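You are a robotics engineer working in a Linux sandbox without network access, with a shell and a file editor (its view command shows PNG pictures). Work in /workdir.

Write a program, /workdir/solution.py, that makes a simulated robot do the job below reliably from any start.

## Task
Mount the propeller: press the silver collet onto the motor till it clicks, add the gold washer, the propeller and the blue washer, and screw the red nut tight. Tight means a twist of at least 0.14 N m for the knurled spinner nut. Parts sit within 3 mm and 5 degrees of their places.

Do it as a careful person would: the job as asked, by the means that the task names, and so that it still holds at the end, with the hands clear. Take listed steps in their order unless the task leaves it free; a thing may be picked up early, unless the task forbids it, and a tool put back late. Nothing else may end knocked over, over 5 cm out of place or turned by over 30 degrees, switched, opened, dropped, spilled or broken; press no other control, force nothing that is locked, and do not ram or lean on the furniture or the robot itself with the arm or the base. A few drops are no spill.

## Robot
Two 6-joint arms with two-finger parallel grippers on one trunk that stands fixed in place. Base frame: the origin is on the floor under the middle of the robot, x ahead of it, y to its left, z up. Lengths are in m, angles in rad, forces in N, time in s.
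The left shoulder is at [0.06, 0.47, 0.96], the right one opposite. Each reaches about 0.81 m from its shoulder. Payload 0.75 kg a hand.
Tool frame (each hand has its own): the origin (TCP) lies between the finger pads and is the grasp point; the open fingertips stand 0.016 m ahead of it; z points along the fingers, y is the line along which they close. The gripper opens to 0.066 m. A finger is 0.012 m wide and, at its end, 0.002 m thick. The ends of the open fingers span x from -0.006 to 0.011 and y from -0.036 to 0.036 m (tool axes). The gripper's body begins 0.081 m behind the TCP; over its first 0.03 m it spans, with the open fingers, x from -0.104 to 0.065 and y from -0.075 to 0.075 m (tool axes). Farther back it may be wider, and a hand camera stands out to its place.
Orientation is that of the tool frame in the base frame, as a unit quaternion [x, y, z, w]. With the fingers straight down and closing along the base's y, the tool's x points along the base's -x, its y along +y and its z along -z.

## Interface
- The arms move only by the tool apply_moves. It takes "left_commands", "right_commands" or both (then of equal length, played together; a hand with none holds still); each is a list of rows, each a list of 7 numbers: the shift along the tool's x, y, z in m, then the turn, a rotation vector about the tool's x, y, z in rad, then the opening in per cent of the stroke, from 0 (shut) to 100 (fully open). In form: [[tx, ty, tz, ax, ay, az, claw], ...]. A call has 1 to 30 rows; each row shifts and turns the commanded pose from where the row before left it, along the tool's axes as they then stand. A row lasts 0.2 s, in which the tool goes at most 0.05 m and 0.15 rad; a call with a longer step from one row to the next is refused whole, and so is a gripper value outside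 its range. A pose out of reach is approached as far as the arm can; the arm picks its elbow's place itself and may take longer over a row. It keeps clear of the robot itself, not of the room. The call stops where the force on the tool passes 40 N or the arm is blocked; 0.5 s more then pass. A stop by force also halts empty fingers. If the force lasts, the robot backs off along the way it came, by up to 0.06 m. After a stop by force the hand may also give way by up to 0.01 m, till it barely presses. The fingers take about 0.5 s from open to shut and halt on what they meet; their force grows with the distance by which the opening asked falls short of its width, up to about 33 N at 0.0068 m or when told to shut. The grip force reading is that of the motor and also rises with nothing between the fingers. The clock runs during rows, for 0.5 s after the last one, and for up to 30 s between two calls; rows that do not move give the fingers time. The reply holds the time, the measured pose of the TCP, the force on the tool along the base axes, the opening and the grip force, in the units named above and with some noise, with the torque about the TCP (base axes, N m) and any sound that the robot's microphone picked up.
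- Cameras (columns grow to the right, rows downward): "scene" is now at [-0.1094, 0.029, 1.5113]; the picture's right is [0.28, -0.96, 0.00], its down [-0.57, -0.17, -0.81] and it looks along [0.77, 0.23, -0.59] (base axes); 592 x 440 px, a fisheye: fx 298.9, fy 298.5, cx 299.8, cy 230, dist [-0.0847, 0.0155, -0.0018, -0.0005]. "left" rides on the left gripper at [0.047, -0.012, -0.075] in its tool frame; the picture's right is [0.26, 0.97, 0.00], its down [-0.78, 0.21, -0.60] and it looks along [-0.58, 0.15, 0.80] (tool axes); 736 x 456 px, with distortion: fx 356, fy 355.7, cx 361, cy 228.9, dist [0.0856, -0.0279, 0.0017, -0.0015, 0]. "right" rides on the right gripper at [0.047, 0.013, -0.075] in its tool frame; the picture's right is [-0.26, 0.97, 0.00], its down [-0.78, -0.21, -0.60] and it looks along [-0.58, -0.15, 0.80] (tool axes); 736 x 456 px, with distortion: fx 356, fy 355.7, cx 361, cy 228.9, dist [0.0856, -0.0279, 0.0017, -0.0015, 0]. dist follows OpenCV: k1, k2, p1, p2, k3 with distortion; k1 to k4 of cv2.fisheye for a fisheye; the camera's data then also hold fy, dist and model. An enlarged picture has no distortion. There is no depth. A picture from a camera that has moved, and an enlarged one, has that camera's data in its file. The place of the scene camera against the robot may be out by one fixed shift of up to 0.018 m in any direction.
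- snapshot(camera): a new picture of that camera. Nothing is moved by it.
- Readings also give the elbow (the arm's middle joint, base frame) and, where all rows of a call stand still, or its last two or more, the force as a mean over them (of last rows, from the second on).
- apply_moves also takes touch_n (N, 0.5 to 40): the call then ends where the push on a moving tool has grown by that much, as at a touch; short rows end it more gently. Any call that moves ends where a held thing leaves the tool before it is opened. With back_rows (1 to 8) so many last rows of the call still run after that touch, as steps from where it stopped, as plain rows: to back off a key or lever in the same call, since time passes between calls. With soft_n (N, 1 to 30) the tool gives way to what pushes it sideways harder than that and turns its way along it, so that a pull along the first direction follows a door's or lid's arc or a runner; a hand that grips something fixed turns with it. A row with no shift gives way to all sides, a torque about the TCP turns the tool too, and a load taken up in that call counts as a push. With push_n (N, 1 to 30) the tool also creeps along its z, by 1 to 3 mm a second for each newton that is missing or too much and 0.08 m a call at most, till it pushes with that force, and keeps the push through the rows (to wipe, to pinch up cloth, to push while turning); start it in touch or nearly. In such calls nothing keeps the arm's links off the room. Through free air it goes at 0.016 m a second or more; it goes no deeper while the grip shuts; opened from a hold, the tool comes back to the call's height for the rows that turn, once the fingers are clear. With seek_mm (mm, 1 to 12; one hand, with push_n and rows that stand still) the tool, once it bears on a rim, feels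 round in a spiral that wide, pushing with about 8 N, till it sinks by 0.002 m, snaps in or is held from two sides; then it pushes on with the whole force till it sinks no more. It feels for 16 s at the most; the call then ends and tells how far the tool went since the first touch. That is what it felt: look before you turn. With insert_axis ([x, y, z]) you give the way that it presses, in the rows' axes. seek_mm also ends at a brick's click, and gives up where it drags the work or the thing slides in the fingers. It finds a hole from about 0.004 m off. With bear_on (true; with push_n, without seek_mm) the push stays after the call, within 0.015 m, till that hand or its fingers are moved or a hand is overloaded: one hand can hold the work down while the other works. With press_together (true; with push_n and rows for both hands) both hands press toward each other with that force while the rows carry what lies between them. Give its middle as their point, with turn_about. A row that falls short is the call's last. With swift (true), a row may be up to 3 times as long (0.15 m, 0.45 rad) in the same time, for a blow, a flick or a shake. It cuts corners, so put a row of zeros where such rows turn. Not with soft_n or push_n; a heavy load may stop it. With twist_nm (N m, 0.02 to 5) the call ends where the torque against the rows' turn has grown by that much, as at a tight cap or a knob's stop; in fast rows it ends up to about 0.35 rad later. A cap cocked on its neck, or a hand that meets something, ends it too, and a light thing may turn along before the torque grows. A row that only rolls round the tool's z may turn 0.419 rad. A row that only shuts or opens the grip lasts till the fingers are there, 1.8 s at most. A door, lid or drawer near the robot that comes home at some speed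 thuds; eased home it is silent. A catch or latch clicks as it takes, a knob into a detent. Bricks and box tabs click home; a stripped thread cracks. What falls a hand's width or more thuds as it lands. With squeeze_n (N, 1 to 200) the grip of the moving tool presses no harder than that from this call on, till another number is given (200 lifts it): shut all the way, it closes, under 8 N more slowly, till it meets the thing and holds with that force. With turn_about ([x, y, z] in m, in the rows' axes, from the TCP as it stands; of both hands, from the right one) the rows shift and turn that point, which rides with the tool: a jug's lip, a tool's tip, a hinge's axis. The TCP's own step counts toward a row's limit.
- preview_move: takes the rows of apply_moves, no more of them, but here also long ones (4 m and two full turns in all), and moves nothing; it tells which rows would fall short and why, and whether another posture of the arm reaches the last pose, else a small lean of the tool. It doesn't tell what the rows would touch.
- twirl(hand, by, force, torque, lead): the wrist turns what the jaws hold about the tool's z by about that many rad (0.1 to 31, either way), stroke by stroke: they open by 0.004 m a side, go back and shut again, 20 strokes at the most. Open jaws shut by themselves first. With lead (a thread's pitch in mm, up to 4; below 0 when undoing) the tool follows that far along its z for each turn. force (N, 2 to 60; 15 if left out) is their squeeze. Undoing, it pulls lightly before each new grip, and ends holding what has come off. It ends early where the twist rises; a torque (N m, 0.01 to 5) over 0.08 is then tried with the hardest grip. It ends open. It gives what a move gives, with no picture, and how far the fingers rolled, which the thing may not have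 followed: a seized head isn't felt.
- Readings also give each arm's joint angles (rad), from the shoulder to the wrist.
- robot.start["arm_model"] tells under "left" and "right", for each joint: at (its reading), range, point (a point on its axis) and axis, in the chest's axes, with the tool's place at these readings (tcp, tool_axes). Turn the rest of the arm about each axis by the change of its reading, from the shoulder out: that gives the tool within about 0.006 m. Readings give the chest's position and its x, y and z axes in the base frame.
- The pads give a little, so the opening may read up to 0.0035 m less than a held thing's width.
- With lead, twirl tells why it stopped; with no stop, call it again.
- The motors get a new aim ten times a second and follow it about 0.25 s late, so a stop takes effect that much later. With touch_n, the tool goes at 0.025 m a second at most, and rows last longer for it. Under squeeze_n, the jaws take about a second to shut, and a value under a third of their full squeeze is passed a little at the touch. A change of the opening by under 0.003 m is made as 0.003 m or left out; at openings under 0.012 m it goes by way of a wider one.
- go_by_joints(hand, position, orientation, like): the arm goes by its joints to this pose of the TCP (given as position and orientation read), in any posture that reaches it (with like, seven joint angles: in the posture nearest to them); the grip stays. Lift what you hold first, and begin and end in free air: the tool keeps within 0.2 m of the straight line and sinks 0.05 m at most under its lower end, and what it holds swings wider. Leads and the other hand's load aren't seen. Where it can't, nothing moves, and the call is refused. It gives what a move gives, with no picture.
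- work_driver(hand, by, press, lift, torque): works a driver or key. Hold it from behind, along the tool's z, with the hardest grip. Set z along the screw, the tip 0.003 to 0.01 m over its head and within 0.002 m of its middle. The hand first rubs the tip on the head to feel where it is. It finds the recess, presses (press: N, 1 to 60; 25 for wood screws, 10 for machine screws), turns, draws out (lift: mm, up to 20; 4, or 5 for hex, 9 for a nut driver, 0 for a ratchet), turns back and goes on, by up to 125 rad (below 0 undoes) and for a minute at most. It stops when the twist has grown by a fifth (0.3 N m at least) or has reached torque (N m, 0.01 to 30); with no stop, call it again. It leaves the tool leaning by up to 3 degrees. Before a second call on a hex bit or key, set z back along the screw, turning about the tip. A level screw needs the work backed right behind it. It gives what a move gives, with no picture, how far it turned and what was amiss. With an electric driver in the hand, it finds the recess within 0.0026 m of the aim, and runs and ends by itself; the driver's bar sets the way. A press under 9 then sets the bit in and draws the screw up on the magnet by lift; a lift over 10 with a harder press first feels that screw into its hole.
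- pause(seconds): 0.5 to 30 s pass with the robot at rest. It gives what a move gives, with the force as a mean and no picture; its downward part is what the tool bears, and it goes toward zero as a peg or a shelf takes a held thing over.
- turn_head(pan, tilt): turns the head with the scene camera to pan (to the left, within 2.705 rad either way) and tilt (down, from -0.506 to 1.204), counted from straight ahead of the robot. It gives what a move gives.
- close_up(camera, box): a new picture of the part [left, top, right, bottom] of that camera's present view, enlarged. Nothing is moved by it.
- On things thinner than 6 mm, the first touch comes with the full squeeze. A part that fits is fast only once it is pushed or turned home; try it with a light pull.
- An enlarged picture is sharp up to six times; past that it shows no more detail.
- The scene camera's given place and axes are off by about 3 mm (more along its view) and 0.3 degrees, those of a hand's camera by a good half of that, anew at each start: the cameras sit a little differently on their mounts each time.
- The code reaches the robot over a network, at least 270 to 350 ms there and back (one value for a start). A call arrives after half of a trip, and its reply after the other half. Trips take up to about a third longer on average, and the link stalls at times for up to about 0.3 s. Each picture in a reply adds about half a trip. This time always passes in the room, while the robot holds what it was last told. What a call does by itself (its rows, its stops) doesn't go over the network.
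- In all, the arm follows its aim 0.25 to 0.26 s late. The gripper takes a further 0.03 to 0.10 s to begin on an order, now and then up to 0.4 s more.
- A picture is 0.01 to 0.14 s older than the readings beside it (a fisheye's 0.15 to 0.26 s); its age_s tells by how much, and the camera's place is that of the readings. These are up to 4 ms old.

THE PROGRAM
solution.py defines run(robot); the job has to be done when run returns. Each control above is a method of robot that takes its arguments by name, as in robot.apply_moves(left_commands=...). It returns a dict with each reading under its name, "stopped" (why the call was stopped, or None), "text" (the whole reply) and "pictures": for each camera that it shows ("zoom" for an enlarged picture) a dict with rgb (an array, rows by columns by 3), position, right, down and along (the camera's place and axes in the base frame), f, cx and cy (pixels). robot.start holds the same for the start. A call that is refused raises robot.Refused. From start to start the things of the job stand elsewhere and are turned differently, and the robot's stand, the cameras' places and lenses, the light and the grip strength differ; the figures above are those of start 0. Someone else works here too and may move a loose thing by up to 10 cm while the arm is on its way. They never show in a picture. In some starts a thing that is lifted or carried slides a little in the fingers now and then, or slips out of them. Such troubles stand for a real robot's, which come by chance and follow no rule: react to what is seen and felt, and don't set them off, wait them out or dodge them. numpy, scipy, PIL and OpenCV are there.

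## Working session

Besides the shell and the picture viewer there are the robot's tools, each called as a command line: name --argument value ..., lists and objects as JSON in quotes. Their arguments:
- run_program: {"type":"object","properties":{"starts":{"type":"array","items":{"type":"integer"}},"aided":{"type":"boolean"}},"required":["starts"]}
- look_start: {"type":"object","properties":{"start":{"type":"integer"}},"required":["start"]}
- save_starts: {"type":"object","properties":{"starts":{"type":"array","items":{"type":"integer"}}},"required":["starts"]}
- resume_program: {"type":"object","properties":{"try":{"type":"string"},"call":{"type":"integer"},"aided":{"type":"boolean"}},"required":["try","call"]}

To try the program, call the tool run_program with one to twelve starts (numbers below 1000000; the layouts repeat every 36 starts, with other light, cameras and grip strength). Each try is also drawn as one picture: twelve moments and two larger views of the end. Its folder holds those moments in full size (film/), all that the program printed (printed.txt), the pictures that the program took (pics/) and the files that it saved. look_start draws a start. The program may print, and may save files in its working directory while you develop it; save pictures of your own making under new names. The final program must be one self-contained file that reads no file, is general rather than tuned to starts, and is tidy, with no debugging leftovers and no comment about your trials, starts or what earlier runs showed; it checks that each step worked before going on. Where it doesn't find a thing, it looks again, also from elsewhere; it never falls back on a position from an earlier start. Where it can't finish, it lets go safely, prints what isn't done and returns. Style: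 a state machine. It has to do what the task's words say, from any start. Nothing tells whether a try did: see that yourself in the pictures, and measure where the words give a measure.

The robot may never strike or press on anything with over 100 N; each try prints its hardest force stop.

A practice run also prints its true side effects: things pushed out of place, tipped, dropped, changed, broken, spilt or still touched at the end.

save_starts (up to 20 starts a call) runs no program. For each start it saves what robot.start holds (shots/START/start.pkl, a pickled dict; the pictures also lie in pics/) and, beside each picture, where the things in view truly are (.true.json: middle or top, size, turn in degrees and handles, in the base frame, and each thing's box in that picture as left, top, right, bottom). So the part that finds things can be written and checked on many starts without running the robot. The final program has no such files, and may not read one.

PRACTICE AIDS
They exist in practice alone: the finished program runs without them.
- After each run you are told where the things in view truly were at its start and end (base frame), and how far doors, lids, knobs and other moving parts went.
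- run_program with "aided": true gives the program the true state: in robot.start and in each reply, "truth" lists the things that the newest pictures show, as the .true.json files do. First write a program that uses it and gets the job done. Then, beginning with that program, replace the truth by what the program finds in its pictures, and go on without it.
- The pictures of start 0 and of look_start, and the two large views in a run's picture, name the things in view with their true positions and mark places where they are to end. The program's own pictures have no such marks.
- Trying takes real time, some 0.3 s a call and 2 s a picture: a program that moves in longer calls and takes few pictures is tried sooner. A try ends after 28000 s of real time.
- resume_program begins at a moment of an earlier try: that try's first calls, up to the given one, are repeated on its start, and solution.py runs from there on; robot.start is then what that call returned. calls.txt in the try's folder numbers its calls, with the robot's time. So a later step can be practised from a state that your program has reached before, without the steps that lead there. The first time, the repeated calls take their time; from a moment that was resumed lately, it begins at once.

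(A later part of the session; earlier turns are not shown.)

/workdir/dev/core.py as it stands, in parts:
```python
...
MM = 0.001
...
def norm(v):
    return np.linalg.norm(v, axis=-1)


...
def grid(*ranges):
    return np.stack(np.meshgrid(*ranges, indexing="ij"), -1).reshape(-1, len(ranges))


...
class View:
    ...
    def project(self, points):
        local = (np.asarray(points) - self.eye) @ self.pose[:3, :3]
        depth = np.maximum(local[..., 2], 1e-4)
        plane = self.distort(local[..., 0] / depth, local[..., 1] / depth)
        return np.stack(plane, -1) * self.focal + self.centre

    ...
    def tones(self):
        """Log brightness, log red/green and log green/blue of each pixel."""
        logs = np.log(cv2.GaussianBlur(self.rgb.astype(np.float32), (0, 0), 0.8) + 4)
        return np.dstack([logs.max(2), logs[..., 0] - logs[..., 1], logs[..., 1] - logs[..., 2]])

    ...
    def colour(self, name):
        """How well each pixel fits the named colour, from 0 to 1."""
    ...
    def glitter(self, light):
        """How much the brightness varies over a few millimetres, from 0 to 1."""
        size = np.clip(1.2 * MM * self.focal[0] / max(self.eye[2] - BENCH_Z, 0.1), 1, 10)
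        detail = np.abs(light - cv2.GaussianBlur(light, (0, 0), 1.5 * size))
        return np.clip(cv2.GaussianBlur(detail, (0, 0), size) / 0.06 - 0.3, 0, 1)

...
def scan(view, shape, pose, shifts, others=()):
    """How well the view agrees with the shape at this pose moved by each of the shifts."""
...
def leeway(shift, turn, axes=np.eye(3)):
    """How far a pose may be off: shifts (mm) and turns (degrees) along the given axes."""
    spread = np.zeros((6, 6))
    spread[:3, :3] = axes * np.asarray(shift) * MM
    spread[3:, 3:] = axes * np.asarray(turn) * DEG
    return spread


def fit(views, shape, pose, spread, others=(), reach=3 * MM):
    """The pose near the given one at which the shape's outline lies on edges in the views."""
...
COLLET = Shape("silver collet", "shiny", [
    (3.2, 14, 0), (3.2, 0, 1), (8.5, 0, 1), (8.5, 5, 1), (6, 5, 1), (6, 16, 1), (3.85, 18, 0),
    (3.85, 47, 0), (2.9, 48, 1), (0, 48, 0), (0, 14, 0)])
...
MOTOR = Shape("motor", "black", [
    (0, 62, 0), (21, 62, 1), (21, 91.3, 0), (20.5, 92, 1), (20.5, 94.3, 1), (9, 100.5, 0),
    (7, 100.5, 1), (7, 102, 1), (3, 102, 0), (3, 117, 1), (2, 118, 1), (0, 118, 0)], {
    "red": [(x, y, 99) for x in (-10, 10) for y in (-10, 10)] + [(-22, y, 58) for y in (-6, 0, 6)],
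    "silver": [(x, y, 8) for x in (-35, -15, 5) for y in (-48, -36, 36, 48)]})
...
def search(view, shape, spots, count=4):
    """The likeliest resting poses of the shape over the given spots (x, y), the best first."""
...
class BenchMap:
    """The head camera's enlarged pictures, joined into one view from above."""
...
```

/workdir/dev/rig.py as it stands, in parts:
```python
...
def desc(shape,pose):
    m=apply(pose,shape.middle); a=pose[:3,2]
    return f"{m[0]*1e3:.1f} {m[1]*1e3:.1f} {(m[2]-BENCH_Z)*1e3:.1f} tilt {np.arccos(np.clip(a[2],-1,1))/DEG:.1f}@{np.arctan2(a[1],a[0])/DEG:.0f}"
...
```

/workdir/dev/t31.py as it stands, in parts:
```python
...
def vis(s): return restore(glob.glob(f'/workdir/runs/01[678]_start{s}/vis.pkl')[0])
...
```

```bash
cd /workdir; cat src/80_job.py
```

```text
# ---------------------------------------------------------------- the job

ORDER = (COLLET, GOLD, PROPELLER, BLUE, NUT)
BOSS_TOP, SHAFT_TIP = 102 * MM, 118 * MM
STUD_TIP = BOSS_TOP + COLLET.height
SEATS = dict(zip(ORDER, BOSS_TOP + np.array([0, 5, 18, 30, 35]) * MM))
TIPS = {shape: SHAFT_TIP if shape is COLLET else STUD_TIP for shape in ORDER}
HOVER = 22 * MM
SEATED = 2.5 * MM
# The nut has to take 0.14 N m.  The twist is reckoned from the motors, hence the margin.
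TWIST = 0.22
# Tool poses for calibrating the left arm (x, y, z, lean, roll); mirrored for the right one.
CALIBRATION = ((0.33, 0.30, 1.07, 0.0, -0.5), (0.36, 0.08, 1.06, 0.3, 0.6),
               (0.43, -0.02, 1.07, 0.55, -0.9), (0.47, 0.22, 1.05, 0.5, -2.0))
# Where, from the motor, the hand cameras look for a part that the head camera does not show.
SWEEP_SPOTS = ((0.09, 0.0), (-0.06, -0.08), (-0.06, 0.08), (0.0, -0.18), (0.0, 0.2),
               (-0.05, -0.34), (-0.05, 0.34), (0.12, -0.2), (0.12, 0.2))
MOST_VISITS = 15


class State(enum.Enum):
    CALIBRATE = enum.auto()
    SURVEY = enum.auto()
    INSPECT = enum.auto()
    SWEEP = enum.auto()
    CHOOSE = enum.auto()
    PICK = enum.auto()
    SET_DOWN = enum.auto()
    ALIGN = enum.auto()
    SEAT = enum.auto()
    PRESS = enum.auto()
    ENGAGE = enum.auto()
    RELEASE = enum.auto()
    CHECK = enum.auto()
    REACH = enum.auto()
    SCREW = enum.auto()
    TIGHTEN = enum.auto()
    RECOVER = enum.auto()
    GIVE_UP = enum.auto()
    DONE = enum.auto()


class Job:
    """The state machine.  Each state is a method that returns the next state."""

    def __init__(self, robot):
        self.robot = robot
        self.arms = [Arm(robot, side) for side in ("left", "right")]
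        self.eyes = Eyes(robot)
        self.motor = self.block = None
        # By part: its pose on the bench, the poses at which it may lie, its pose on the motor.
        self.loose, self.leads, self.mounted = {}, {}, {}
        # The part in work; `grasp` is the tool's pose in its frame for as long as it is carried.
        self.part = self.planner = self.plan = self.grasp = None
        self.failures, self.misses = [], 0
        self.clicked = self.tight = False
        self.wrench = self.nut = None
        self.visits = collections.Counter()

    def run(self, state=State.CALIBRATE):
        while state is not State.DONE:
            self.visits[state, len(self.mounted)] += 1
            if self.tries(state) > MOST_VISITS:
                state = State.GIVE_UP
            state = self.step(state)

    def step(self, state):
        try:
            return getattr(self, state.name.lower())()
        except (Interrupted, self.robot.Refused) as trouble:
            print(f"{state.name} was interrupted: {trouble}")
            return State.DONE if state is State.GIVE_UP else State.RECOVER

    def tries(self, state):
        return self.visits[state, len(self.mounted)]

    # ---- shared helpers

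    @property
    def wanted(self):
        return [shape for shape in ORDER if shape not in self.mounted]

    @property
    def stack(self):
        return [(MOTOR, self.motor), *self.mounted.items()]

    def room(self, without=None):
        guessed = [(shape, leads[0][0]) for shape, leads in self.leads.items() if leads]
        things = [*self.mounted.items(), *self.loose.items(), *guessed]
        if self.nut is not None:
            things.append((NUT, self.nut))
        return Room(self.motor, self.block, [t for t in things if t[0] is not without])

    def on_motor(self, height):
        return shifted(self.motor, height * UP)

    def go(self, arm, angles):
        """Take the arm to these joint angles, once the other one is out of the way."""
        self.park(*(other for other in self.arms if other is not arm))
        load = None if self.grasp is None else apply(inverse(self.grasp), bulk(self.part))[::3]
        arm.travel(self.room().route(arm, angles, load))

    def park(self, *arms):
        for arm in arms:
            if not arm.parked:
                arm.travel([arm.home] if self.motor is None else self.room().route(arm, arm.home))

    # ---- finding things

    def calibrate(self):
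        """Find out where the cameras and the hands truly are, and where the motor stands."""
        self.park(*self.arms)
        self.eyes.survey()
        bench, shots = self.eyes.map, []
        for arm in self.arms:
            for x, y, z, lean, roll in CALIBRATION:
                position = np.array([x, y * arm.outward, z])
                heading = np.arctan2(*(position - arm.shoulder)[1::-1])
                roll = roll * arm.outward + 0.4 * np.sin(2 * (self.tries(State.CALIBRATE) - 1))
                arm.travel([solve(arm.shoulder, frame(position) @ spin(2, heading)
                                  @ spin(1, np.pi - lean) @ spin(2, roll))])
                view = self.eyes.snapshot(arm.side)
                angles = solve(arm.shoulder, view.pose @ inverse(arm.model.mount))
                matches = bench.place(view, True)
                if matches:
                    shots.append((arm.model, angles, view.pose, matches[0], rays_to(bench.camera, matches[1])))
            self.park(arm)
        if any(sum(shot[0] is arm.model for shot in shots) < 2 for arm in self.arms):
            return State.CALIBRATE
        correction, poses = calibrate(bench.camera, [arm.model for arm in self.arms], shots)
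        self.eyes.correct_head(correction)
        for (model, angles, *_), pose in zip(shots, poses):
            model.sightings.append((angles, pose))
        bench = self.eyes.map
        spots = grid(np.arange(0.26, 0.62, 2 * MM), np.arange(-0.32, 0.45, 2 * MM))
        fits = [fit(bench.tiles, MOTOR, pose, leeway((2, 2, 0.01), 0))
                for pose in search(bench.top, MOTOR, spots, 2)]
        fits = [found for found in fits if found.convincing]
        if not fits:
            return State.CALIBRATE
        self.motor = max(fits, key=lambda found: found.score).pose
        return self.take_stock()

    def survey(self):
        self.park(*self.arms)
        self.eyes.survey()
        return self.take_stock()

    def take_stock(self):
        """Keep the parts that the new map shows unmoved, and search it for the others."""
        bench = self.eyes.map
        spots = self.motor[:2, 3] + grid(np.arange(-0.2, 0.15, 2 * MM), np.arange(-0.42, 0.42, 2 * MM))
        for shape in self.wanted:
            pose = self.loose.pop(shape, None)
            if pose is not None and fit(bench.tiles, shape, pose, leeway(0.7, 1.5), self.stack).convincing:
                self.loose[shape] = pose
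            else:
                self.leads[shape] = self.leads_in(bench.top, bench.tiles, shape, spots)
        return State.INSPECT

    def leads_in(self, top, views, shape, spots):
        """Poses at which the part may lie, the likeliest first, each with the views that show it."""
        spots = spots[norm(spots - self.motor[:2, 3]) > 26 * MM]
        fits = [fit(views, shape, pose, leeway((2, 2, 0.01), (4, 4, 5)), self.stack)
                for pose in search(top, shape, spots, 6 if shape is COLLET else 3)]
        fits = [found for found in fits if found.score > 0.4 * max(f.score for f in fits)]

        def promise(found):
            failed = sum(norm(tool[:3, 3] - found.pose[:3, 3]) < 25 * MM for tool in self.failures)
            return found.score * 0.7 ** failed

        return [(found.pose, views) for found in sorted(fits, key=promise, reverse=True)]

    def look_at(self, point, seen_from, without=None):
        """Bring a hand camera to see the point from another side; gives that arm, or None."""
        arm, angles = viewpoint(self.arms, self.room(without), point, seen_from)
        if arm:
            arm.opening = FULL_OPENING
            self.go(arm, angles)
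        return arm

    def inspect(self):
        """Look closely at each lead, until one of them turns out to be the part."""
        for shape in self.wanted:
            while shape not in self.loose and self.leads.get(shape):
                pose, views = self.leads[shape][0]
                middle = apply(pose, shape.middle)
                arm = self.look_at(middle, views[0].eye, shape)
                found = arm and triangulate(views, self.eyes.from_hand(arm, middle), shape, pose, self.stack)
                if found and found.convincing:
                    self.loose[shape], self.leads[shape] = levelled(found.pose), []
                    if shape is BLUE and found.pose[2, 3] > BENCH_Z + 14 * MM:
                        self.block = find_block(self.eyes.map.top, found.pose)
                else:
                    self.leads[shape].pop(0)
        if self.wanted[0] in self.loose:
            self.misses = 0
            return State.CHOOSE
        self.misses += 1
        return State.CHECK if self.misses % 5 == 1 else State.SWEEP

    def sweep(self):
        """Search one more stretch of the bench with a hand camera."""
        shape = self.wanted[0]
        offset = SWEEP_SPOTS[(self.tries(State.SWEEP) - 1) % len(SWEEP_SPOTS)]
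        point = self.motor[:3, 3] + (*offset, 0)
        arm = self.look_at(point, self.eyes.wide.eye)
        if arm:
            top = self.eyes.around_hand(arm).from_above(point[:2] - 0.2, (500, 500), 0.8 * MM)
            spots = point[:2] + grid(span(0.13, 2 * MM), span(0.13, 2 * MM))
            self.leads[shape] = self.leads_in(top, [top], shape, spots)[:2]
        return State.INSPECT

    # ---- moving a part

    def nut_in_the_way(self):
        """Whether the nut lies on the propeller, or where the mounted blades will cover it."""
        if NUT not in self.loose:
            return False
        nut = apply(self.loose[NUT], NUT.skin[0])
        return (cdist(nut, apply(self.loose[PROPELLER], bulk(PROPELLER))).min() < 6 * MM
                or norm(nut.mean(0) - self.motor[:3, 3]) < 0.1)

    def plan_for(self, shape, aside=False):
        """Plan to mount the part, or just to lay it aside; tells whether there is a way."""
        self.part, pose = shape, self.loose[shape]
        self.planner = Planner(self.arms, shape, self.on_motor(SEATS[shape]), TIPS[shape] + HOVER - SEATS[shape],
                               self.room(shape), self.eyes.wide.eye, self.failures)
        self.plan = Plan(np.inf) if aside else self.planner.direct(pose)
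        if self.plan.cost > RELAY_COST:
            relayed = self.planner.by_relay(pose, free_rests(self.eyes.map.top, self.planner.room, shape))
            self.plan = min(self.plan, relayed, key=lambda plan: plan.cost)
        return self.plan.arm is not None

    def choose(self):
        shape = self.wanted[0]
        if shape is PROPELLER and self.nut_in_the_way() and self.plan_for(NUT, aside=True):
            return State.PICK
        if self.plan_for(shape):
            return State.PICK
        del self.loose[shape]
        return State.SURVEY

    def pick(self):
        arm, shape, pose = self.plan.arm, self.part, self.plan.origin
        out = way_out(pose, self.planner.room)
        arm.opening = self.plan.grip.opening
        self.go(arm, arm.model.angles(shifted(pose @ self.plan.grasp, out)))
        view = self.eyes.from_hand(arm, apply(pose, shape.middle), 0.09)
        found = fit([view], shape, pose, leeway((1.5, 1.5, 0.7), 1.5), self.stack)
        del self.loose[shape]
        target = found.pose @ self.plan.grasp
        self.failures.append(target)
        if not found.convincing:
            return State.SURVEY
        arm.glide(shifted(target, 0.35 * out))
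        arm.settle(shifted(target, 0.35 * out), 1.5 * MM, 4 * MM)
        arm.glide(shifted(target, 1.0 * MM * UP), 4 * MM)
        arm.settle(target, 1.2 * MM, 1.2 * MM)
        arm.grip(0)
        if self.holding():
            arm.glide(shifted(arm.pose, out))
        if not self.holding():
            return State.RECOVER
        self.failures.pop()
        self.grasp = self.plan.grasp
        return State.ALIGN if self.plan.relay is None else State.SET_DOWN

    def holding(self):
        return self.plan.grip.fits(self.plan.arm.width)

    def held_pose(self):
        return self.plan.arm.pose @ inverse(self.grasp)

    def measure_grasp(self):
        """Look at the part in the fingers; tells whether it was seen there."""
        if not self.holding():
            raise Interrupted("the part has slipped out")
        arm, shape = self.plan.arm, self.part
        views = [self.eyes.from_hand(arm, apply(self.held_pose(), shape.middle), 0.09),
                 self.eyes.from_head(apply(self.held_pose(), shape.middle), arm)]
        found = in_fingers(views, shape, self.held_pose(), arm.pose, self.stack)
        if found.support > 0.1:
            self.grasp = inverse(found.pose) @ arm.pose
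        return found.support > 0.1

    def set_down(self):
        """Lay the part on the bench: where it was planned, or on any free spot, or where it was."""
        plan, arm = self.plan, self.plan.arm
        choices = ([] if plan.relay is None else [plan.relay],
                   free_rests(self.eyes.map.top, self.planner.room, self.part))
        rest = plan.origin
        for rests in choices:
            landing = self.planner.landing(plan, self.grasp, rests)
            if landing is not None:
                rest = landing
                break
        self.go(arm, arm.model.angles(shifted(rest @ self.grasp, LIFT * UP)))
        self.measure_grasp()
        arm.glide(shifted(rest @ self.grasp, 8 * MM * UP))
        arm.glide(shifted(rest @ self.grasp, -1.5 * MM * UP), 2 * MM)
        arm.push(-3, self.held_pose()[:3, 3])
        self.grasp = None
        arm.withdraw(plan.grip.opening)
        return State.SURVEY

    # ---- putting it on the motor

    def tool_for(self, height):
        """The tool's pose that holds the part upright on the motor's axis at this height."""
        heading = self.held_pose()[:3, 0]
        return self.on_motor(height) @ spin(2, np.arctan2(heading[1], heading[0])) @ self.grasp

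    def height(self):
        return self.held_pose()[2, 3] - BENCH_Z

    def align(self):
        """Bring the part over the motor, from the side that suits, and see how it is held."""
        arm, grip, room, before = self.plan.arm, self.plan.grip, self.room(), self.grasp
        costs = self.planner.mounting(arm, self.grasp)
        if self.part is PROPELLER:
            for pose in self.loose.values():
                gaps = [norm((apply(self.motor @ turn, BLADES) - pose[:3, 3])[:, :2]).min() for turn in AROUND]
                costs = costs + np.maximum(3 - np.array(gaps) / 0.04, 0) ** 2
        tools = self.planner.seat @ AROUND @ self.grasp
        _, index = cheapest(costs, lambda k: tightness(10 * MM + room.clearance(
            arm, arm.model.angles(tools[k][None]), grip.width, grip.opening)[0]))
        if index is None:
            return State.SET_DOWN
        self.go(arm, arm.model.angles(shifted(tools[index], self.planner.rise * UP)))
        if not self.measure_grasp():
            return State.SET_DOWN
        swing = angle_between(before[2, :3], self.grasp[2, :3])
        return State.ALIGN if swing > 8 * DEG else State.SEAT

    def seat(self):
        """Feel the part onto the shaft or the stud, and down as far as it goes."""
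        arm, shape, tip = self.plan.arm, self.part, TIPS[self.part]
        arm.heard = ""
        arm.glide(self.tool_for(tip + 8 * MM), 4 * MM)
        arm.settle(self.tool_for(tip + 7 * MM), 1.5 * MM, 5 * MM)
        arm.seek()
        if self.height() > tip - 2 * MM or norm((self.held_pose() - self.motor)[:2, 3]) > 4 * MM:
            return self.lift_off()
        if shape is NUT:
            return State.ENGAGE
        for _ in range(2):
            if self.height() > SEATS[shape] + 5 * MM and self.holding():
                arm.glide(self.tool_for(self.height()), afresh=True)
                arm.seek()
        return State.PRESS if shape is COLLET else State.RELEASE

    def lift_off(self):
        """Draw the part up from the motor, to try once more."""
        arm = self.plan.arm
        arm.glide(shifted(arm.pose, (TIPS[self.part] + 12 * MM - self.height()) * UP), 4 * MM, afresh=True)
        return State.SET_DOWN if self.tries(State.SEAT) % 4 == 0 else State.ALIGN

    def is_fast(self):
        """Whether the held part stays where it is under a light pull."""
        arm, before = self.plan.arm, self.held_pose()[:3, 3]
        arm.push(6, before)
        fast = self.held_pose()[2, 3] - before[2] < 2.5 * MM
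        arm.push(0, before)
        return fast

    def press(self):
        """Press the collet down, harder and harder, until it clicks."""
        arm = self.plan.arm
        arm.glide(self.tool_for(self.height() - MM), afresh=True)
        for force in (8, 13, 17, 21, 25, 29, 33):
            if "snap" in arm.heard or arm.push(-force, self.held_pose()[:3, 3]):
                break
        arm.push(0, self.held_pose()[:3, 3])
        self.clicked = "snap" in arm.heard or "click" in arm.heard or self.is_fast()
        return State.RELEASE if self.clicked else self.lift_off()

    def engage(self):
        """Turn the nut, lightly pressed on, as far as this grasp allows, so that its thread takes."""
        arm, room = self.plan.arm, self.room()
        turns = self.motor @ spin(2, -np.arange(0, 100, 4) * DEG) @ inverse(self.motor)
        path = arm.model.angles(turns @ self.tool_for(self.height() - 3 * MM))
        easy = (arm.model.room(path) > 0.02) & (room.clearance(arm, path, 0, self.plan.grip.opening) > -2 * MM)
        easy[1:] &= np.abs(np.diff(path, axis=0)).max(1) < 15 * DEG
        easy[0] = True
        arm.command(arm.aims_for(path[np.cumprod(easy) > 0], True))
        if self.tries(State.ENGAGE) > 2 or self.is_fast():
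            return State.RELEASE
        return self.lift_off()

    def release(self):
        self.plan.arm.regain()
        self.grasp = None
        self.plan.arm.withdraw(self.plan.grip.opening)
        return State.CHECK

    def seat_of(self, shape):
        """Where the part belongs, given how high the one below it was seen to sit."""
        below = ORDER[ORDER.index(shape) - 1]
        lift = self.mounted[below][2, 3] - BENCH_Z - SEATS[below] if below in self.mounted else 0
        return self.on_motor(SEATS[shape] + lift)

    def check(self):
        """See whether the next part sits on the motor: from the head and, in doubt, from a hand."""
        shape = self.wanted[0]
        seat, rise = self.seat_of(shape), TIPS[shape] - SEATS[shape]
        middle = apply(seat, shape.middle)
        self.park(*self.arms)
        views = [self.eyes.from_head(middle)]
        found = on_axis(views, shape, seat, rise, self.stack)
        if not found.convincing and self.tries(State.CHECK) % 2 == 0:
            arm = self.look_at(middle, views[0].eye)
            views = [self.eyes.from_hand(arm, middle)] if arm else views
            found = on_axis(views, shape, seat, rise, self.stack)
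        self.nut = None
        if not found.convincing:
            return State.SURVEY
        self.loose.pop(shape, None)
        self.leads[shape] = []
        seated = (found.pose[2, 3] - seat[2, 3] < SEATED and angle_between(found.pose[:3, 2], UP) < 5 * DEG)
        if shape is NUT and not (seated and self.tight):
            self.nut, self.tight = self.on_motor(found.pose[2, 3] - BENCH_Z), False
            return State.REACH
        if not seated or not self.clicked:
            self.loose[shape] = found.pose
            return State.CHOOSE
        self.mounted[shape] = found.pose
        self.failures.clear()
        print(f"The {shape.name} is mounted.")
        if self.wanted:
            return State.SURVEY
        self.park(*self.arms)
        return State.DONE

    # ---- screwing the nut down

    def reach(self):
        """Choose how to turn the nut, and put the open fingers round it."""
        swept = [(PROPELLER, self.mounted[PROPELLER] @ turn) for turn in AROUND[:18:2]]
        self.wrench = Wrench.best(self.arms, Room(self.motor, None, swept), self.seat_of(NUT))
        if self.wrench is None:
            return State.GIVE_UP
        arm, angles = self.wrench.arm, self.wrench.angles(self.nut, 0.0)
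        arm.opening = Wrench.OPENING + 9 * MM
        self.go(arm, arm.raised(angles, 60 * MM))
        arm.travel([angles], speed=0.2)
        arm.settle(self.nut @ self.wrench.grasp, 2 * MM, 2.5 * MM)
        return State.SCREW if self.measure_nut() else State.RECOVER

    def measure_nut(self):
        """Look at the nut between the open fingers; tells whether it was seen there."""
        arm, middle = self.wrench.arm, apply(self.nut, NUT.middle)
        views = [self.eyes.from_hand(arm, middle, 0.09), self.eyes.from_head(middle, arm)]
        found = on_axis(views, NUT, self.seat_of(NUT), STUD_TIP - SEATS[NUT], self.stack)
        if found.convincing:
            self.nut = self.on_motor(found.pose[2, 3] - BENCH_Z)
        return found.convincing

    def thread_left(self):
        return self.nut[2, 3] - self.seat_of(NUT)[2, 3]

    def screw(self):
        """Run the nut down for up to two turns, with a light grip that would slip at its seat."""
        before = self.thread_left()
        advance = PITCH * self.wrench.sweep / (2 * np.pi)
        strokes = int(min(before - 0.4 * MM, 2.2 * PITCH) / advance)
        for _ in range(strokes):
            stopped = self.wrench.turn(self.nut, 10, 0.12)
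            if stopped:
                raise Interrupted(stopped)
            self.nut = shifted(self.nut, -advance * UP)
            self.wrench.back(self.nut)
        if strokes > 0 and not self.measure_nut():
            return State.RECOVER
        stalled = before - self.thread_left() < 0.3 * strokes * advance
        return State.TIGHTEN if strokes < 1 or stalled or self.thread_left() < PITCH else State.SCREW

    def tighten(self):
        """Turn with a firm grip, until the nut has resisted the twist in two strokes running."""
        squeeze = 24 if self.tries(State.TIGHTEN) == 1 else 200
        resisted = 0
        for _ in range(int(2.5 * np.pi / self.wrench.sweep) + 3):
            stopped = self.wrench.turn(self.nut, squeeze, 0.06, twist_nm=TWIST) or ""
            self.wrench.back(self.nut)
            resisted = resisted + 1 if "twist" in stopped or "torque" in stopped else 0
            if resisted == 2:
                self.tight = True
                self.wrench.arm.withdraw(Wrench.OPENING + 9 * MM)
                return State.CHECK
        return State.SCREW if self.measure_nut() else State.RECOVER

    # ---- when something goes wrong

    def recover(self):
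        """Go on with the part if it is still in the fingers; else get clear and look again."""
        if self.grasp is not None:
            arm = self.plan.arm
            arm.grip(0)
            on_shaft = norm((self.held_pose() - self.motor)[:2, 3]) < 3 * MM and self.height() < TIPS[self.part]
            if self.holding() and not on_shaft:
                arm.travel([arm.raised(arm.angles, 25 * MM)], speed=0.25)
                mounts = self.plan.relay is None and self.tries(State.RECOVER) % 3 > 0
                return State.ALIGN if mounts else State.SET_DOWN
            self.grasp = None
        for arm in self.arms:
            if not arm.parked:
                arm.withdraw(min(max(arm.opening, arm.width + 12 * MM), FULL_OPENING))
        return State.CALIBRATE if self.motor is None else State.CHECK

    def give_up(self):
        print("Not mounted:", ", ".join(shape.name for shape in self.wanted))
        if self.grasp is not None and self.holding():
            self.set_down()
        self.grasp = None
        self.recover()
        self.park(*self.arms)
        return State.DONE


def run(robot):
    Job(robot).run()
```

```bash
cd /workdir; cat dev/rig.py dev/exp2.py dev/t31.py dev/t32.py; cat build.py solution.py; ls dev runs
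```

```text
"""dev instrumentation: traces, overlays, checkpoints"""
import os; os.environ['OMP_NUM_THREADS']=os.environ['OPENBLAS_NUM_THREADS']='1'
import sys; sys.path.insert(0,'/workdir/dev'); sys.path.insert(0,'/workdir')
import core, pickle, time, copyreg, io, resource, wrap as W
from core import *
from dbg import overlay
np.set_printoptions(precision=1,suppress=True,linewidth=200)
S6=np.array([1e3]*3+[57.3]*3)
NAMES={'collet':COLLET,'drive washer':GOLD,'propeller':PROPELLER,'prop washer':BLUE,'knurled spinner nut':NUT}
SH={s.name:s for s in (*ORDER,MOTOR)}
G={'robot':None,'job':None,'k':0,'depth':0,'pics':True,'truth':{}}
class P(pickle.Pickler):
    def persistent_id(s,o):
        if isinstance(o,Shape): return o.name
        if o is G['robot']: return 'robot'
    def reducer_override(s,o):
        if isinstance(o,View): o.maps={}
        return NotImplemented
class U(pickle.Unpickler):
    def persistent_load(s,i): return G['robot'] if i=='robot' else SH[i]
def restore(path): return U(open(path,'rb')).load()
def desc(shape,pose):
    m=apply(pose,shape.middle); a=pose[:3,2]
    return f"{m[0]*1e3:.1f} {m[1]*1e3:.1f} {(m[2]-BENCH_Z)*1e3:.1f} tilt {np.arccos(np.clip(a[2],-1,1))/DEG:.1f}@{np.arctan2(a[1],a[0])/DEG:.0f}"
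def tr(shape):
    for n,t in truth(G['robot'].last).items():
        if NAMES.get(n) is shape: c=np.array(t['centre'])*1e3; return f"T[{c[0]:.0f} {c[1]:.0f} {c[2]-860:.0f} t{t.get('tilt')} y{t.get('yaw',t.get('turn'))}]"
    return ''
def shot(tag,views,shape,poses,others):
    if not G['pics']: return ''
    ims=[overlay(v,[(shape,p) for p in poses],half=0.036,size=360,others=others) for v in views if v.contains(v.project(apply(poses[0],shape.middle)),0)][-2:]
    if ims: G['k']+=1; cv2.imwrite(f"f{G['k']:03d}_{tag}_{shape.name.split()[0]}.jpg",np.hstack(ims)); return f"f{G['k']:03d}"
    return ''
def unplaced(views): return '' if all(getattr(v,'placed',1) for v in views) else 'UNPLACED'
def FT(a): return f"F {np.array(a.reply[a.side+'_ft_force'])} Tq {np.round(a.reply[a.side+'_wrist_torque'],2).tolist()} w {a.width*1e3:.1f}"+(f" HEARD {a.reply['heard']}" if a.reply.get('heard') else '')
def held():
    j=G['job']
    if j is None or j.grasp is None: return ''
    p=j.held_pose(); d=(p-j.motor)[:3,3]*1e3
    return f"| held {d} tilt {np.arccos(np.clip(p[2,2],-1,1))/DEG:.1f}" if norm(d[:2])<30 else ''
def patch():
    fit0,tri0,inf0,ax0=core.fit,core.triangulate,core.in_fingers,core.on_axis
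    def fit(views,shape,pose,spread,others=(),**k):
        f=fit0(views,shape,pose,spread,others,**k); who=sys._getframe(1).f_code.co_name
        if who in('pick','take_stock'):
            print(f"   fit[{who}] {shape.name}: {desc(shape,f.pose)} sup {f.support:.2f} col {f.colour:.2f} moved",difference(f.pose,pose)*S6,tr(shape),unplaced(views),shot(who,views,shape,[f.pose],others) if who=='pick' else '')
        return f
    def tri(first,second,shape,pose,others):
        f=tri0(first,second,shape,pose,others)
        print(f"   tri {shape.name}: {desc(shape,f.pose)} sup {f.support:.2f} col {f.colour:.2f} from {desc(shape,pose)}",tr(shape),unplaced([second]),shot('tri',[*first,second],shape,[f.pose],others))
        return f
    def inf(views,shape,pose,tool,others):
        f=inf0(views,shape,pose,tool,others); d=difference(inverse(tool)@f.pose,inverse(tool)@pose)*S6
        print(f"   in_fingers {shape.name}: {desc(shape,f.pose)} sup {f.support:.2f} col {f.colour:.2f} moved(tool)",d,tr(shape),unplaced(views),shot('held',views,shape,[f.pose],others))
        return f
    def ax(views,shape,seat,rise,others):
        f=ax0(views,shape,seat,rise,others)
        print(f"   on_axis {shape.name}: {desc(shape,f.pose)} sup {f.support:.2f} col {f.colour:.2f} off seat",(f.pose-seat)[:3,3]*1e3,tr(shape),unplaced(views),shot('axis',views,shape,[f.pose],others))
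        return f
    core.fit,core.triangulate,core.in_fingers,core.on_axis=fit,tri,inf,ax
    learn0=ArmModel.learn
    def learn(s,q,cam):
        d=difference(cam,s.camera(q))*S6; learn0(s,q,cam); print('   learn surprise',d,'rest',s.rest*S6)
    ArmModel.learn=learn
    def wrapm(name):
        f=getattr(Arm,name)
        def g(s,*a,**k):
            n=G['robot'].n; c=G['robot'].clock; r=f(s,*a,**k); R=G['robot']
            if name in('glide','settle'): print(f"   [{R.n}] {name} x{R.n-n} left",difference(a[0],s.pose)*S6,FT(s),held())
            elif name=='travel': print(f"   [{R.n}] travel {s.side} via {len(a[0])-1} q",np.round(a[0][-1],2).tolist(),'left',(a[0][-1]-s.angles)/DEG,f'w {s.width*1e3:.1f}',s.reply.get('heard',''))
            elif name=='grip': print(f"   [{R.n}] grip {a[0]*1e3:.0f}",FT(s),'ff',s.reply[s.side+'_finger_force'])
            elif name=='push': print(f"   [{R.n}] push {a[0]}",FT(s),held())
            else: print(f"   [{R.n}] seek {R.clock-c:.0f}s",FT(s),held())
            return r
        setattr(Arm,name,g)
    for n in('glide','settle','travel','grip','push','seek'): wrapm(n)
    t0,b0=Wrench.turn,Wrench.back
    def turn(s,nut,*a,**k):
        r=t0(s,nut,*a,**k); o=(s.arm.pose@inverse(s.grasp)-nut)[:3,3]*1e3
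        print(f"   [{G['robot'].n}] turn {s.done/DEG:.0f}/{s.sweep/DEG:.0f} off",o,FT(s.arm),tr(NUT)); return r
    def back(s,nut):
        b0(s,nut); print(f"   [{G['robot'].n}] back err",difference(s.arm.pose,nut@s.grasp)*S6,'droop',s.droop*1e3,FT(s.arm),tr(NUT))
    Wrench.turn,Wrench.back=turn,back
    step0=Job.step
    def step(s,state):
        r=G['robot']; G['job']=s
        print(f"== {state.name} {s.part.name if s.part else ''} call {r.n} clock {r.clock:.0f} cpu {time.process_time():.0f} rss {resource.getrusage(0).ru_maxrss>>10}")
        if state.name in G.get('save',()): P(open(f'ck_{r.n}_{state.name}.pkl','wb')).dump(s)
        nxt=step0(s,state)
        if state.name=='CHOOSE' and s.plan.arm: p=s.plan; print(f"   plan {s.part.name} cost {p.cost:.1f} {p.arm.side} h {p.grip.height*1e3:.1f} lean {p.grip.lean/DEG:.0f}",'' if p.relay is None else 'relay '+desc(s.part,p.relay))
        if state.name=='CALIBRATE' and s.motor is not None: print('   motor',s.motor[:3,3]*1e3)
        if state.name=='REACH' and s.wrench: w=s.wrench; print(f"   wrench {w.arm.side} sweep {w.sweep/DEG:.0f} lean {angle_between(w.grasp[:3,2],-UP)/DEG:.0f}")
        return nxt
    Job.step=step
def truth(r):
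    T=r.get('truth'); T=T['things'] if isinstance(T,dict) else T
    return {t['name']:t for t in T or []}
def launch(robot,main=None,save=()):
    def go(r):
        G['robot']=r; G['save']=save; patch()
        (main or core.run)(r)
        print('END clock',r.clock,'cpu',time.process_time())
    W.launch(robot,go)
"""vision data: look at all leads"""
import rig, core
from rig import *
def look(r):
    j=Job(r); G['job']=j; st=State.CALIBRATE
    while st is State.CALIBRATE: j.visits[st,0]+=1; st=j.step(st)
    T={}
    for name,kw,rep in W.calls('calls.pkl'):
        T.update(truth(rep))
    out=dict(motor=j.motor,tiles=j.eyes.map.tiles,looks=[],truth=T,leads={s.name:[p for p,_ in l] for s,l in j.leads.items()},models=[a.model for a in j.arms])
    for n,sh in NAMES.items():
        ps=[p for p,_ in j.leads[sh]]; c=np.array(T[n]['centre']) if n in T else None
        d=[norm((apply(p,sh.middle)-c)[:2]) if c is not None else 1 for p in ps]
        print(sh.name,'lead distances',np.round(np.array(d)*1e3))
        todo=[(p,x<0.03) for k,(p,x) in enumerate(zip(ps,d)) if k<(3 if sh is COLLET else 1) or x==min(d)]
        if c is not None and min(d,default=1)>0.03: todo.append((frame(c-sh.middle),None))
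        for p,true in todo:
            m=apply(p,sh.middle); t=time.time()
            a=j.look_at(m,j.eyes.wide.eye,sh)
            if not a: print('NO VIEWPOINT'); continue
            v=j.eyes.from_hand(a,m,0.14); T.update(truth(r.last))
            out['looks'].append((sh.name,p,true,v,truth(r.last).get(n)))
            print('  true' if true else '  FALSE' if true is not None else '  MISSED'); core.triangulate(j.eyes.map.tiles,v,sh,p,j.stack); v.maps={}
    j.park(*j.arms)
    P(open('vis.pkl','wb')).dump(out)
    print('rss',resource.getrusage(0).ru_maxrss>>10)
import rig, glob
from rig import *
def vis(s): return restore(glob.glob(f'/workdir/runs/01[678]_start{s}/vis.pkl')[0])
def offset(V):
    return np.array([*(np.array(V['truth']['prop washer']['centre'])[:2]-apply([l for l in V['looks'] if l[0]==BLUE.name][0][1],BLUE.middle)[:2]),0])
INV={v.name:k for k,v in NAMES.items()}
if __name__=='__main__':
  for s in range(12,36):
    L=[l for l in open(glob.glob(f'/workdir/runs/01[678]_start{s}/out.txt')[0]).read().split('\n') if 'tri ' in l or 'FALSE' in l or 'true' in l or 'lead dist' in l]
    out=[]
    for a,b in zip(L,L[1:]):
        if 'collet lead' in a: out.append(a[28:])
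        if 'tri ' in b:
            w=b.split(); i=w.index('sup'); sc=float(w[i+1])*(.2+float(w[i+3])); z=float(w[i-3]); t=float(w[i-1].split('@')[0])
            T=[x for x in w if x.startswith('T[')]
            if 'FALSE' in a: out.append(f'F{sc:.2f}')
            else:
                k=w.index(T[0]) if T else None
                dz,dt=(z-float(w[k+2]),t-float(w[k+3][1:])) if T else (9,9)
                out.append(f"{w[1][:4]} {sc:.2f}"+(f"(dz {dz:.1f} dt {dt:.0f})" if abs(dz)>1.2 or abs(dt)>3 else ''))
    print(s,' '.join(out))
from t31 import *
from sheet import sheet
ims=[];lab=[]
for s,name in((18,COLLET),(25,NUT),(27,COLLET),(29,COLLET)):
    V=vis(s); c=np.array(V['truth'][INV[name.name]]['centre']); print(s,V['truth'][INV[name.name]],V['motor'][:3,3])
    tile=min(V['tiles'],key=lambda v:norm(v.project(c)-np.array(v.rgb.shape[1::-1])/2))
    l=[l for l in V['looks'] if l[0]==name.name and l[2] is not False and l[2]!=np.False_][0]
    f=triangulate(V['tiles'],l[3],name,l[1],[])
    ims+=[overlay(v,[(name,f.pose)],centre=c,half=.05,size=360) for v in(tile,l[3])]; lab+=[str(s)]*2
sheet(ims,'/workdir/v/a.png',4,1.0,lab)
import glob,sys
src=''.join(open(f).read() for f in sorted(glob.glob('/workdir/src/*.py')))
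open('/workdir/dev/core.py','w').write(src)
if len(sys.argv)>1: open('/workdir/solution.py','w').write(src)
import sys; sys.path.insert(0,'/workdir/dev')
import rig, exp2
def run(robot):
    rig.launch(robot, exp2.look)
dev:
__pycache__
base.py
cam.py
core.py
dbg.py
exp1.py
exp2.py
geo.pkl
geo2.pkl
load.py
m1.txt
m2.txt
mock.py
mock0.txt
mock1.txt
mock10.txt
mock11.txt
mock2.txt
mock3.txt
mock4.txt
mock5.txt
mock6.txt
mock7.txt
mock8.txt
mock9.txt
prep0.pkl
prep1.pkl
prep10.pkl
prep11.pkl
prep2.pkl
prep3.pkl
prep4.pkl
prep5.pkl
prep6.pkl
prep7.pkl
prep8.pkl
prep9.pkl
reg.py
rig.py
src_bak1
survey_probe.py
t1.py
t10.py
t11.py
t12.py
t13.py
t14.py
t15.py
t16.py
t17.py
t18.py
t19.py
t2.py
t20.py
t21.py
t22.py
t23.py
t24.py
t25.py
t26.py
t27.py
t28.py
t3.py
t30.py
t31.py
t32.py
t4.py
t5.py
t6.py
t7.py
t8.py
t9.py
world0.pkl
world1.pkl
world10.pkl
world11.pkl
world2.pkl
world3.pkl
world4.pkl
world5.pkl
world6.pkl
world7.pkl
world8.pkl
world9.pkl
wrap.py

runs:
002_start1
004_start0
005_start0
005_start1
006_start0
006_start108
006_start36
006_start72
007_start0
007_start1
007_start10
007_start11
007_start2
007_start3
007_start4
007_start5
007_start6
007_start7
007_start8
007_start9
008_start0
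009_start0
010_start0
011_start36
012_start0
012_start5
012_start8
013_start0
014_start0
015_start0
016_start0
016_start1
016_start10
016_start11
016_start2
016_start3
016_start4
016_start5
016_start6
016_start7
016_start8
016_start9
017_start12
017_start13
017_start14
017_start15
017_start16
017_start17
017_start18
017_start19
017_start20
017_start21
017_start22
017_start23
018_start24
018_start25
018_start26
018_start27
018_start28
018_start29
018_start30
018_start31
018_start32
018_start33
018_start34
018_start35
```

```bash
cd /workdir/dev; cat dbg.py wrap.py; cat ../sheet.py; cat > t33.py <<'E'
from t31 import *
from sheet import sheet
V=vis(18); c=np.array(V['truth']['collet']['centre']); print(V['truth']['collet'],V['motor'][:3,3])
bench=BenchMap(V['tiles'])
top=bench.top
print([desc(COLLET,p) for p in V['leads'][COLLET.name]])
px=top.project(c).astype(int); print(px)
r=40
crop=lambda im: im[px[1]-r:px[1]+r,px[0]-r:px[0]+r]
a=crop(top.rgb); b=(crop(top.colour('shiny'))*255).astype(np.uint8); t=top.tones()-np.float32(top.wood)
g=(crop(top.glitter(t[...,0]))*255).astype(np.uint8)
ims=[cv2.resize(x if x.ndim==3 else np.dstack([x]*3),(400,400),interpolation=cv2.INTER_NEAREST)[...,::-1] for x in(a,b,g)]
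cv2.imwrite('/workdir/v/a.png',np.hstack(ims))
spots=V['motor'][:2,3]+grid(np.arange(-0.2,0.15,2*MM),np.arange(-0.42,0.42,2*MM))
spots=spots[norm(spots-V['motor'][:2,3])>26*MM]
for p in search(top,COLLET,spots,12):
    f=fit(V['tiles'],COLLET,p,leeway((2,2,0.01),(4,4,5)),[(MOTOR,V['motor'])]); print(desc(COLLET,p),scan(top,COLLET,p,np.zeros((1,3))),f.support,f.colour,f.score)
E
python3 t33.py
```

```text
import sys; sys.path.insert(0,'/workdir/dev'); sys.path.insert(0,'/workdir')
import pickle, time, core
from core import *
from sheet import sheet
np.set_printoptions(precision=4,suppress=True,linewidth=160)
def overlay(view,items,centre=None,half=0.03,size=600,others=()):
    """crop round centre, enlarged, with outlines"""
    if centre is None: centre=apply(items[0][1],items[0][0].middle)
    c=view.project(centre); r=half/view.pixel_size(centre); s=size/(2*r)
    M=np.array([[s,0,size/2-s*c[0]],[0,s,size/2-s*c[1]]])
    im=cv2.warpAffine(np.ascontiguousarray(view.rgb[...,::-1]),M,(size,size),flags=cv2.INTER_CUBIC)
    im=(255*(im/255.)**0.8).astype(np.uint8)
    cols=[(0,255,0),(255,255,0),(255,0,255),(0,255,255),(255,255,255)]
    for k,(sh,po) in enumerate(items):
        P,N=seen_outline(view,sh,po,1.2*MM,others)
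        for u in view.project(P)@M[:,:2].T+M[:,2]:
            if np.abs(u).max()<5000: cv2.circle(im,(int(u[0]*16),int(u[1]*16)),14,cols[k%5],-1,cv2.LINE_AA,4)
    return im
def conv(o):
    return View(o.rgb,frame(o.p,o.R),o.f,o.c,o.model,o.k)
def lying(yaw,tilt=90*DEG): return spin(2,yaw)@spin(1,tilt)
"""logging proxy round the robot"""
import pickle,cv2,numpy as np,contextlib,sys,os,traceback,time
class Proxy:
    def __init__(s,robot):
        s._r=robot; s.Refused=robot.Refused; s.start=robot.start; s._f=open('calls.pkl','wb'); s.n=0; s._put('start',{},robot.start); s.last=robot.start; s.clock=0
    def _put(s,name,kw,r):
        r=dict(r)
        if r.get('pictures'): r['pictures']={k:dict(p,rgb=cv2.imencode('.png',p['rgb'])[1]) for k,p in r['pictures'].items()}
        pickle.dump((name,kw,r),s._f); s._f.flush()
    def __getattr__(s,name):
        def call(**kw):
            s.n+=1
            try: r=getattr(s._r,name)(**kw)
            except s.Refused as e: s._put(name,kw,{'refused':str(e)}); print('REFUSED',name,e); raise
            s._put(name,kw,r); s.last=r; s.clock=r.get('clock',s.clock)
            if r.get('stopped'): print(f'   [{s.n}] STOP',r['stopped'])
            return r
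        return call
def calls(path):
    f=open(path,'rb')
    while True:
        try: name,kw,r=pickle.load(f)
        except EOFError: return
        for p in (r.get('pictures') or {}).values(): p['rgb']=cv2.imdecode(p['rgb'],cv2.IMREAD_UNCHANGED)
        yield name,kw,r
def launch(robot,main):
    cv2.setNumThreads(1)
    with open('out.txt','w',buffering=1) as f, contextlib.redirect_stdout(f):
        try: main(Proxy(robot))
        except Exception: traceback.print_exc(file=f); raise
import sys,cv2,numpy as np
def sheet(files,out,cols=3,scale=1.0,labels=None):
    ims=[cv2.imread(f) if isinstance(f,str) else f for f in files]
    h=max(i.shape[0] for i in ims); w=max(i.shape[1] for i in ims)
    h=int(h*scale);w=int(w*scale)
    rows=(len(ims)+cols-1)//cols
    S=np.zeros((rows*h,cols*w,3),np.uint8)
    for k,i in enumerate(ims):
        i=cv2.resize(i,None,fx=scale,fy=scale,interpolation=cv2.INTER_AREA if scale<1 else cv2.INTER_CUBIC)[:h,:w].copy()
        lab=labels[k] if labels else (files[k][-40:] if isinstance(files[k],str) else str(k))
        cv2.putText(i,lab,(3,13),0,0.45,(0,255,255),1)
        S[(k//cols)*h:(k//cols)*h+i.shape[0],(k%cols)*w:(k%cols)*w+i.shape[1]]=i
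    cv2.imwrite(out,S)
if __name__=='__main__':
    sheet(sys.argv[4:],sys.argv[1],int(sys.argv[2]),float(sys.argv[3]))
{'name': 'collet', 'centre': [0.475, -0.3, 0.866], 'size': [0.017, 0.017, 0.048], 'yaw': 132.0, 'tilt': 96, 'foot_top_z': [0.853, 0.879]} [ 0.5 -0.   0.9]
['422.7 -18.9 6.0 tilt 89.4@-88', '479.3 105.5 6.0 tilt 93.8@119', '448.1 159.2 6.0 tilt 89.4@-68', '521.9 -69.9 6.0 tilt 91.9@-53', '483.7 -143.5 6.0 tilt 93.8@-105', '516.7 -43.1 6.0 tilt 95.0@60']
[247 330]
520.5 -69.8 6.0 tilt 96.0@-48 [0.3] 0.11292750921643235 0.5755712985992432 0.08758333497056643
480.5 106.2 6.0 tilt 96.0@120 [0.3] 0.12713978514388352 0.6494885087013245 0.10800378647848441
422.5 -17.8 6.0 tilt 96.0@-84 [0.3] 0.15647269096522265 0.6086194515228271 0.12652686154659917
446.5 160.2 6.0 tilt 96.0@-60 [0.3] 0.11144298642646777 0.7214306592941284 0.1026869844566468
516.5 -43.8 6.0 tilt 96.0@60 [0.2] 0.10005927364725353 0.4093717932701111 0.06097329901573165
486.5 -143.8 6.0 tilt 96.0@-108 [0.1] 0.12616460967753873 0.34143659472465515 0.06831013663857184
416.5 -79.8 6.0 tilt 96.0@84 [0.2] 0.14683956239931584 0.5819944739341736 0.11482772635117723
476.5 -201.8 6.0 tilt 96.0@72 [0.2] 0.1382946884945771 0.7798131108283997 0.13550294894491607
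478.5 -303.8 6.0 tilt 96.0@-156 [0.2] 0.15525622406123418 0.6799201369285583 0.1366130779349721
490.5 78.2 6.0 tilt 96.0@-84 [0.2] 0.08269425352808701 0.7264934778213501 0.07661568654707779
464.5 132.2 6.0 tilt 96.0@-60 [0.2] 0.09602395029000299 0.6158641576766968 0.07834249932014228
592.5 134.2 6.0 tilt 96.0@96 [0.2] 0.14030931701551763 0.4078710675239563 0.0852899743177799
```

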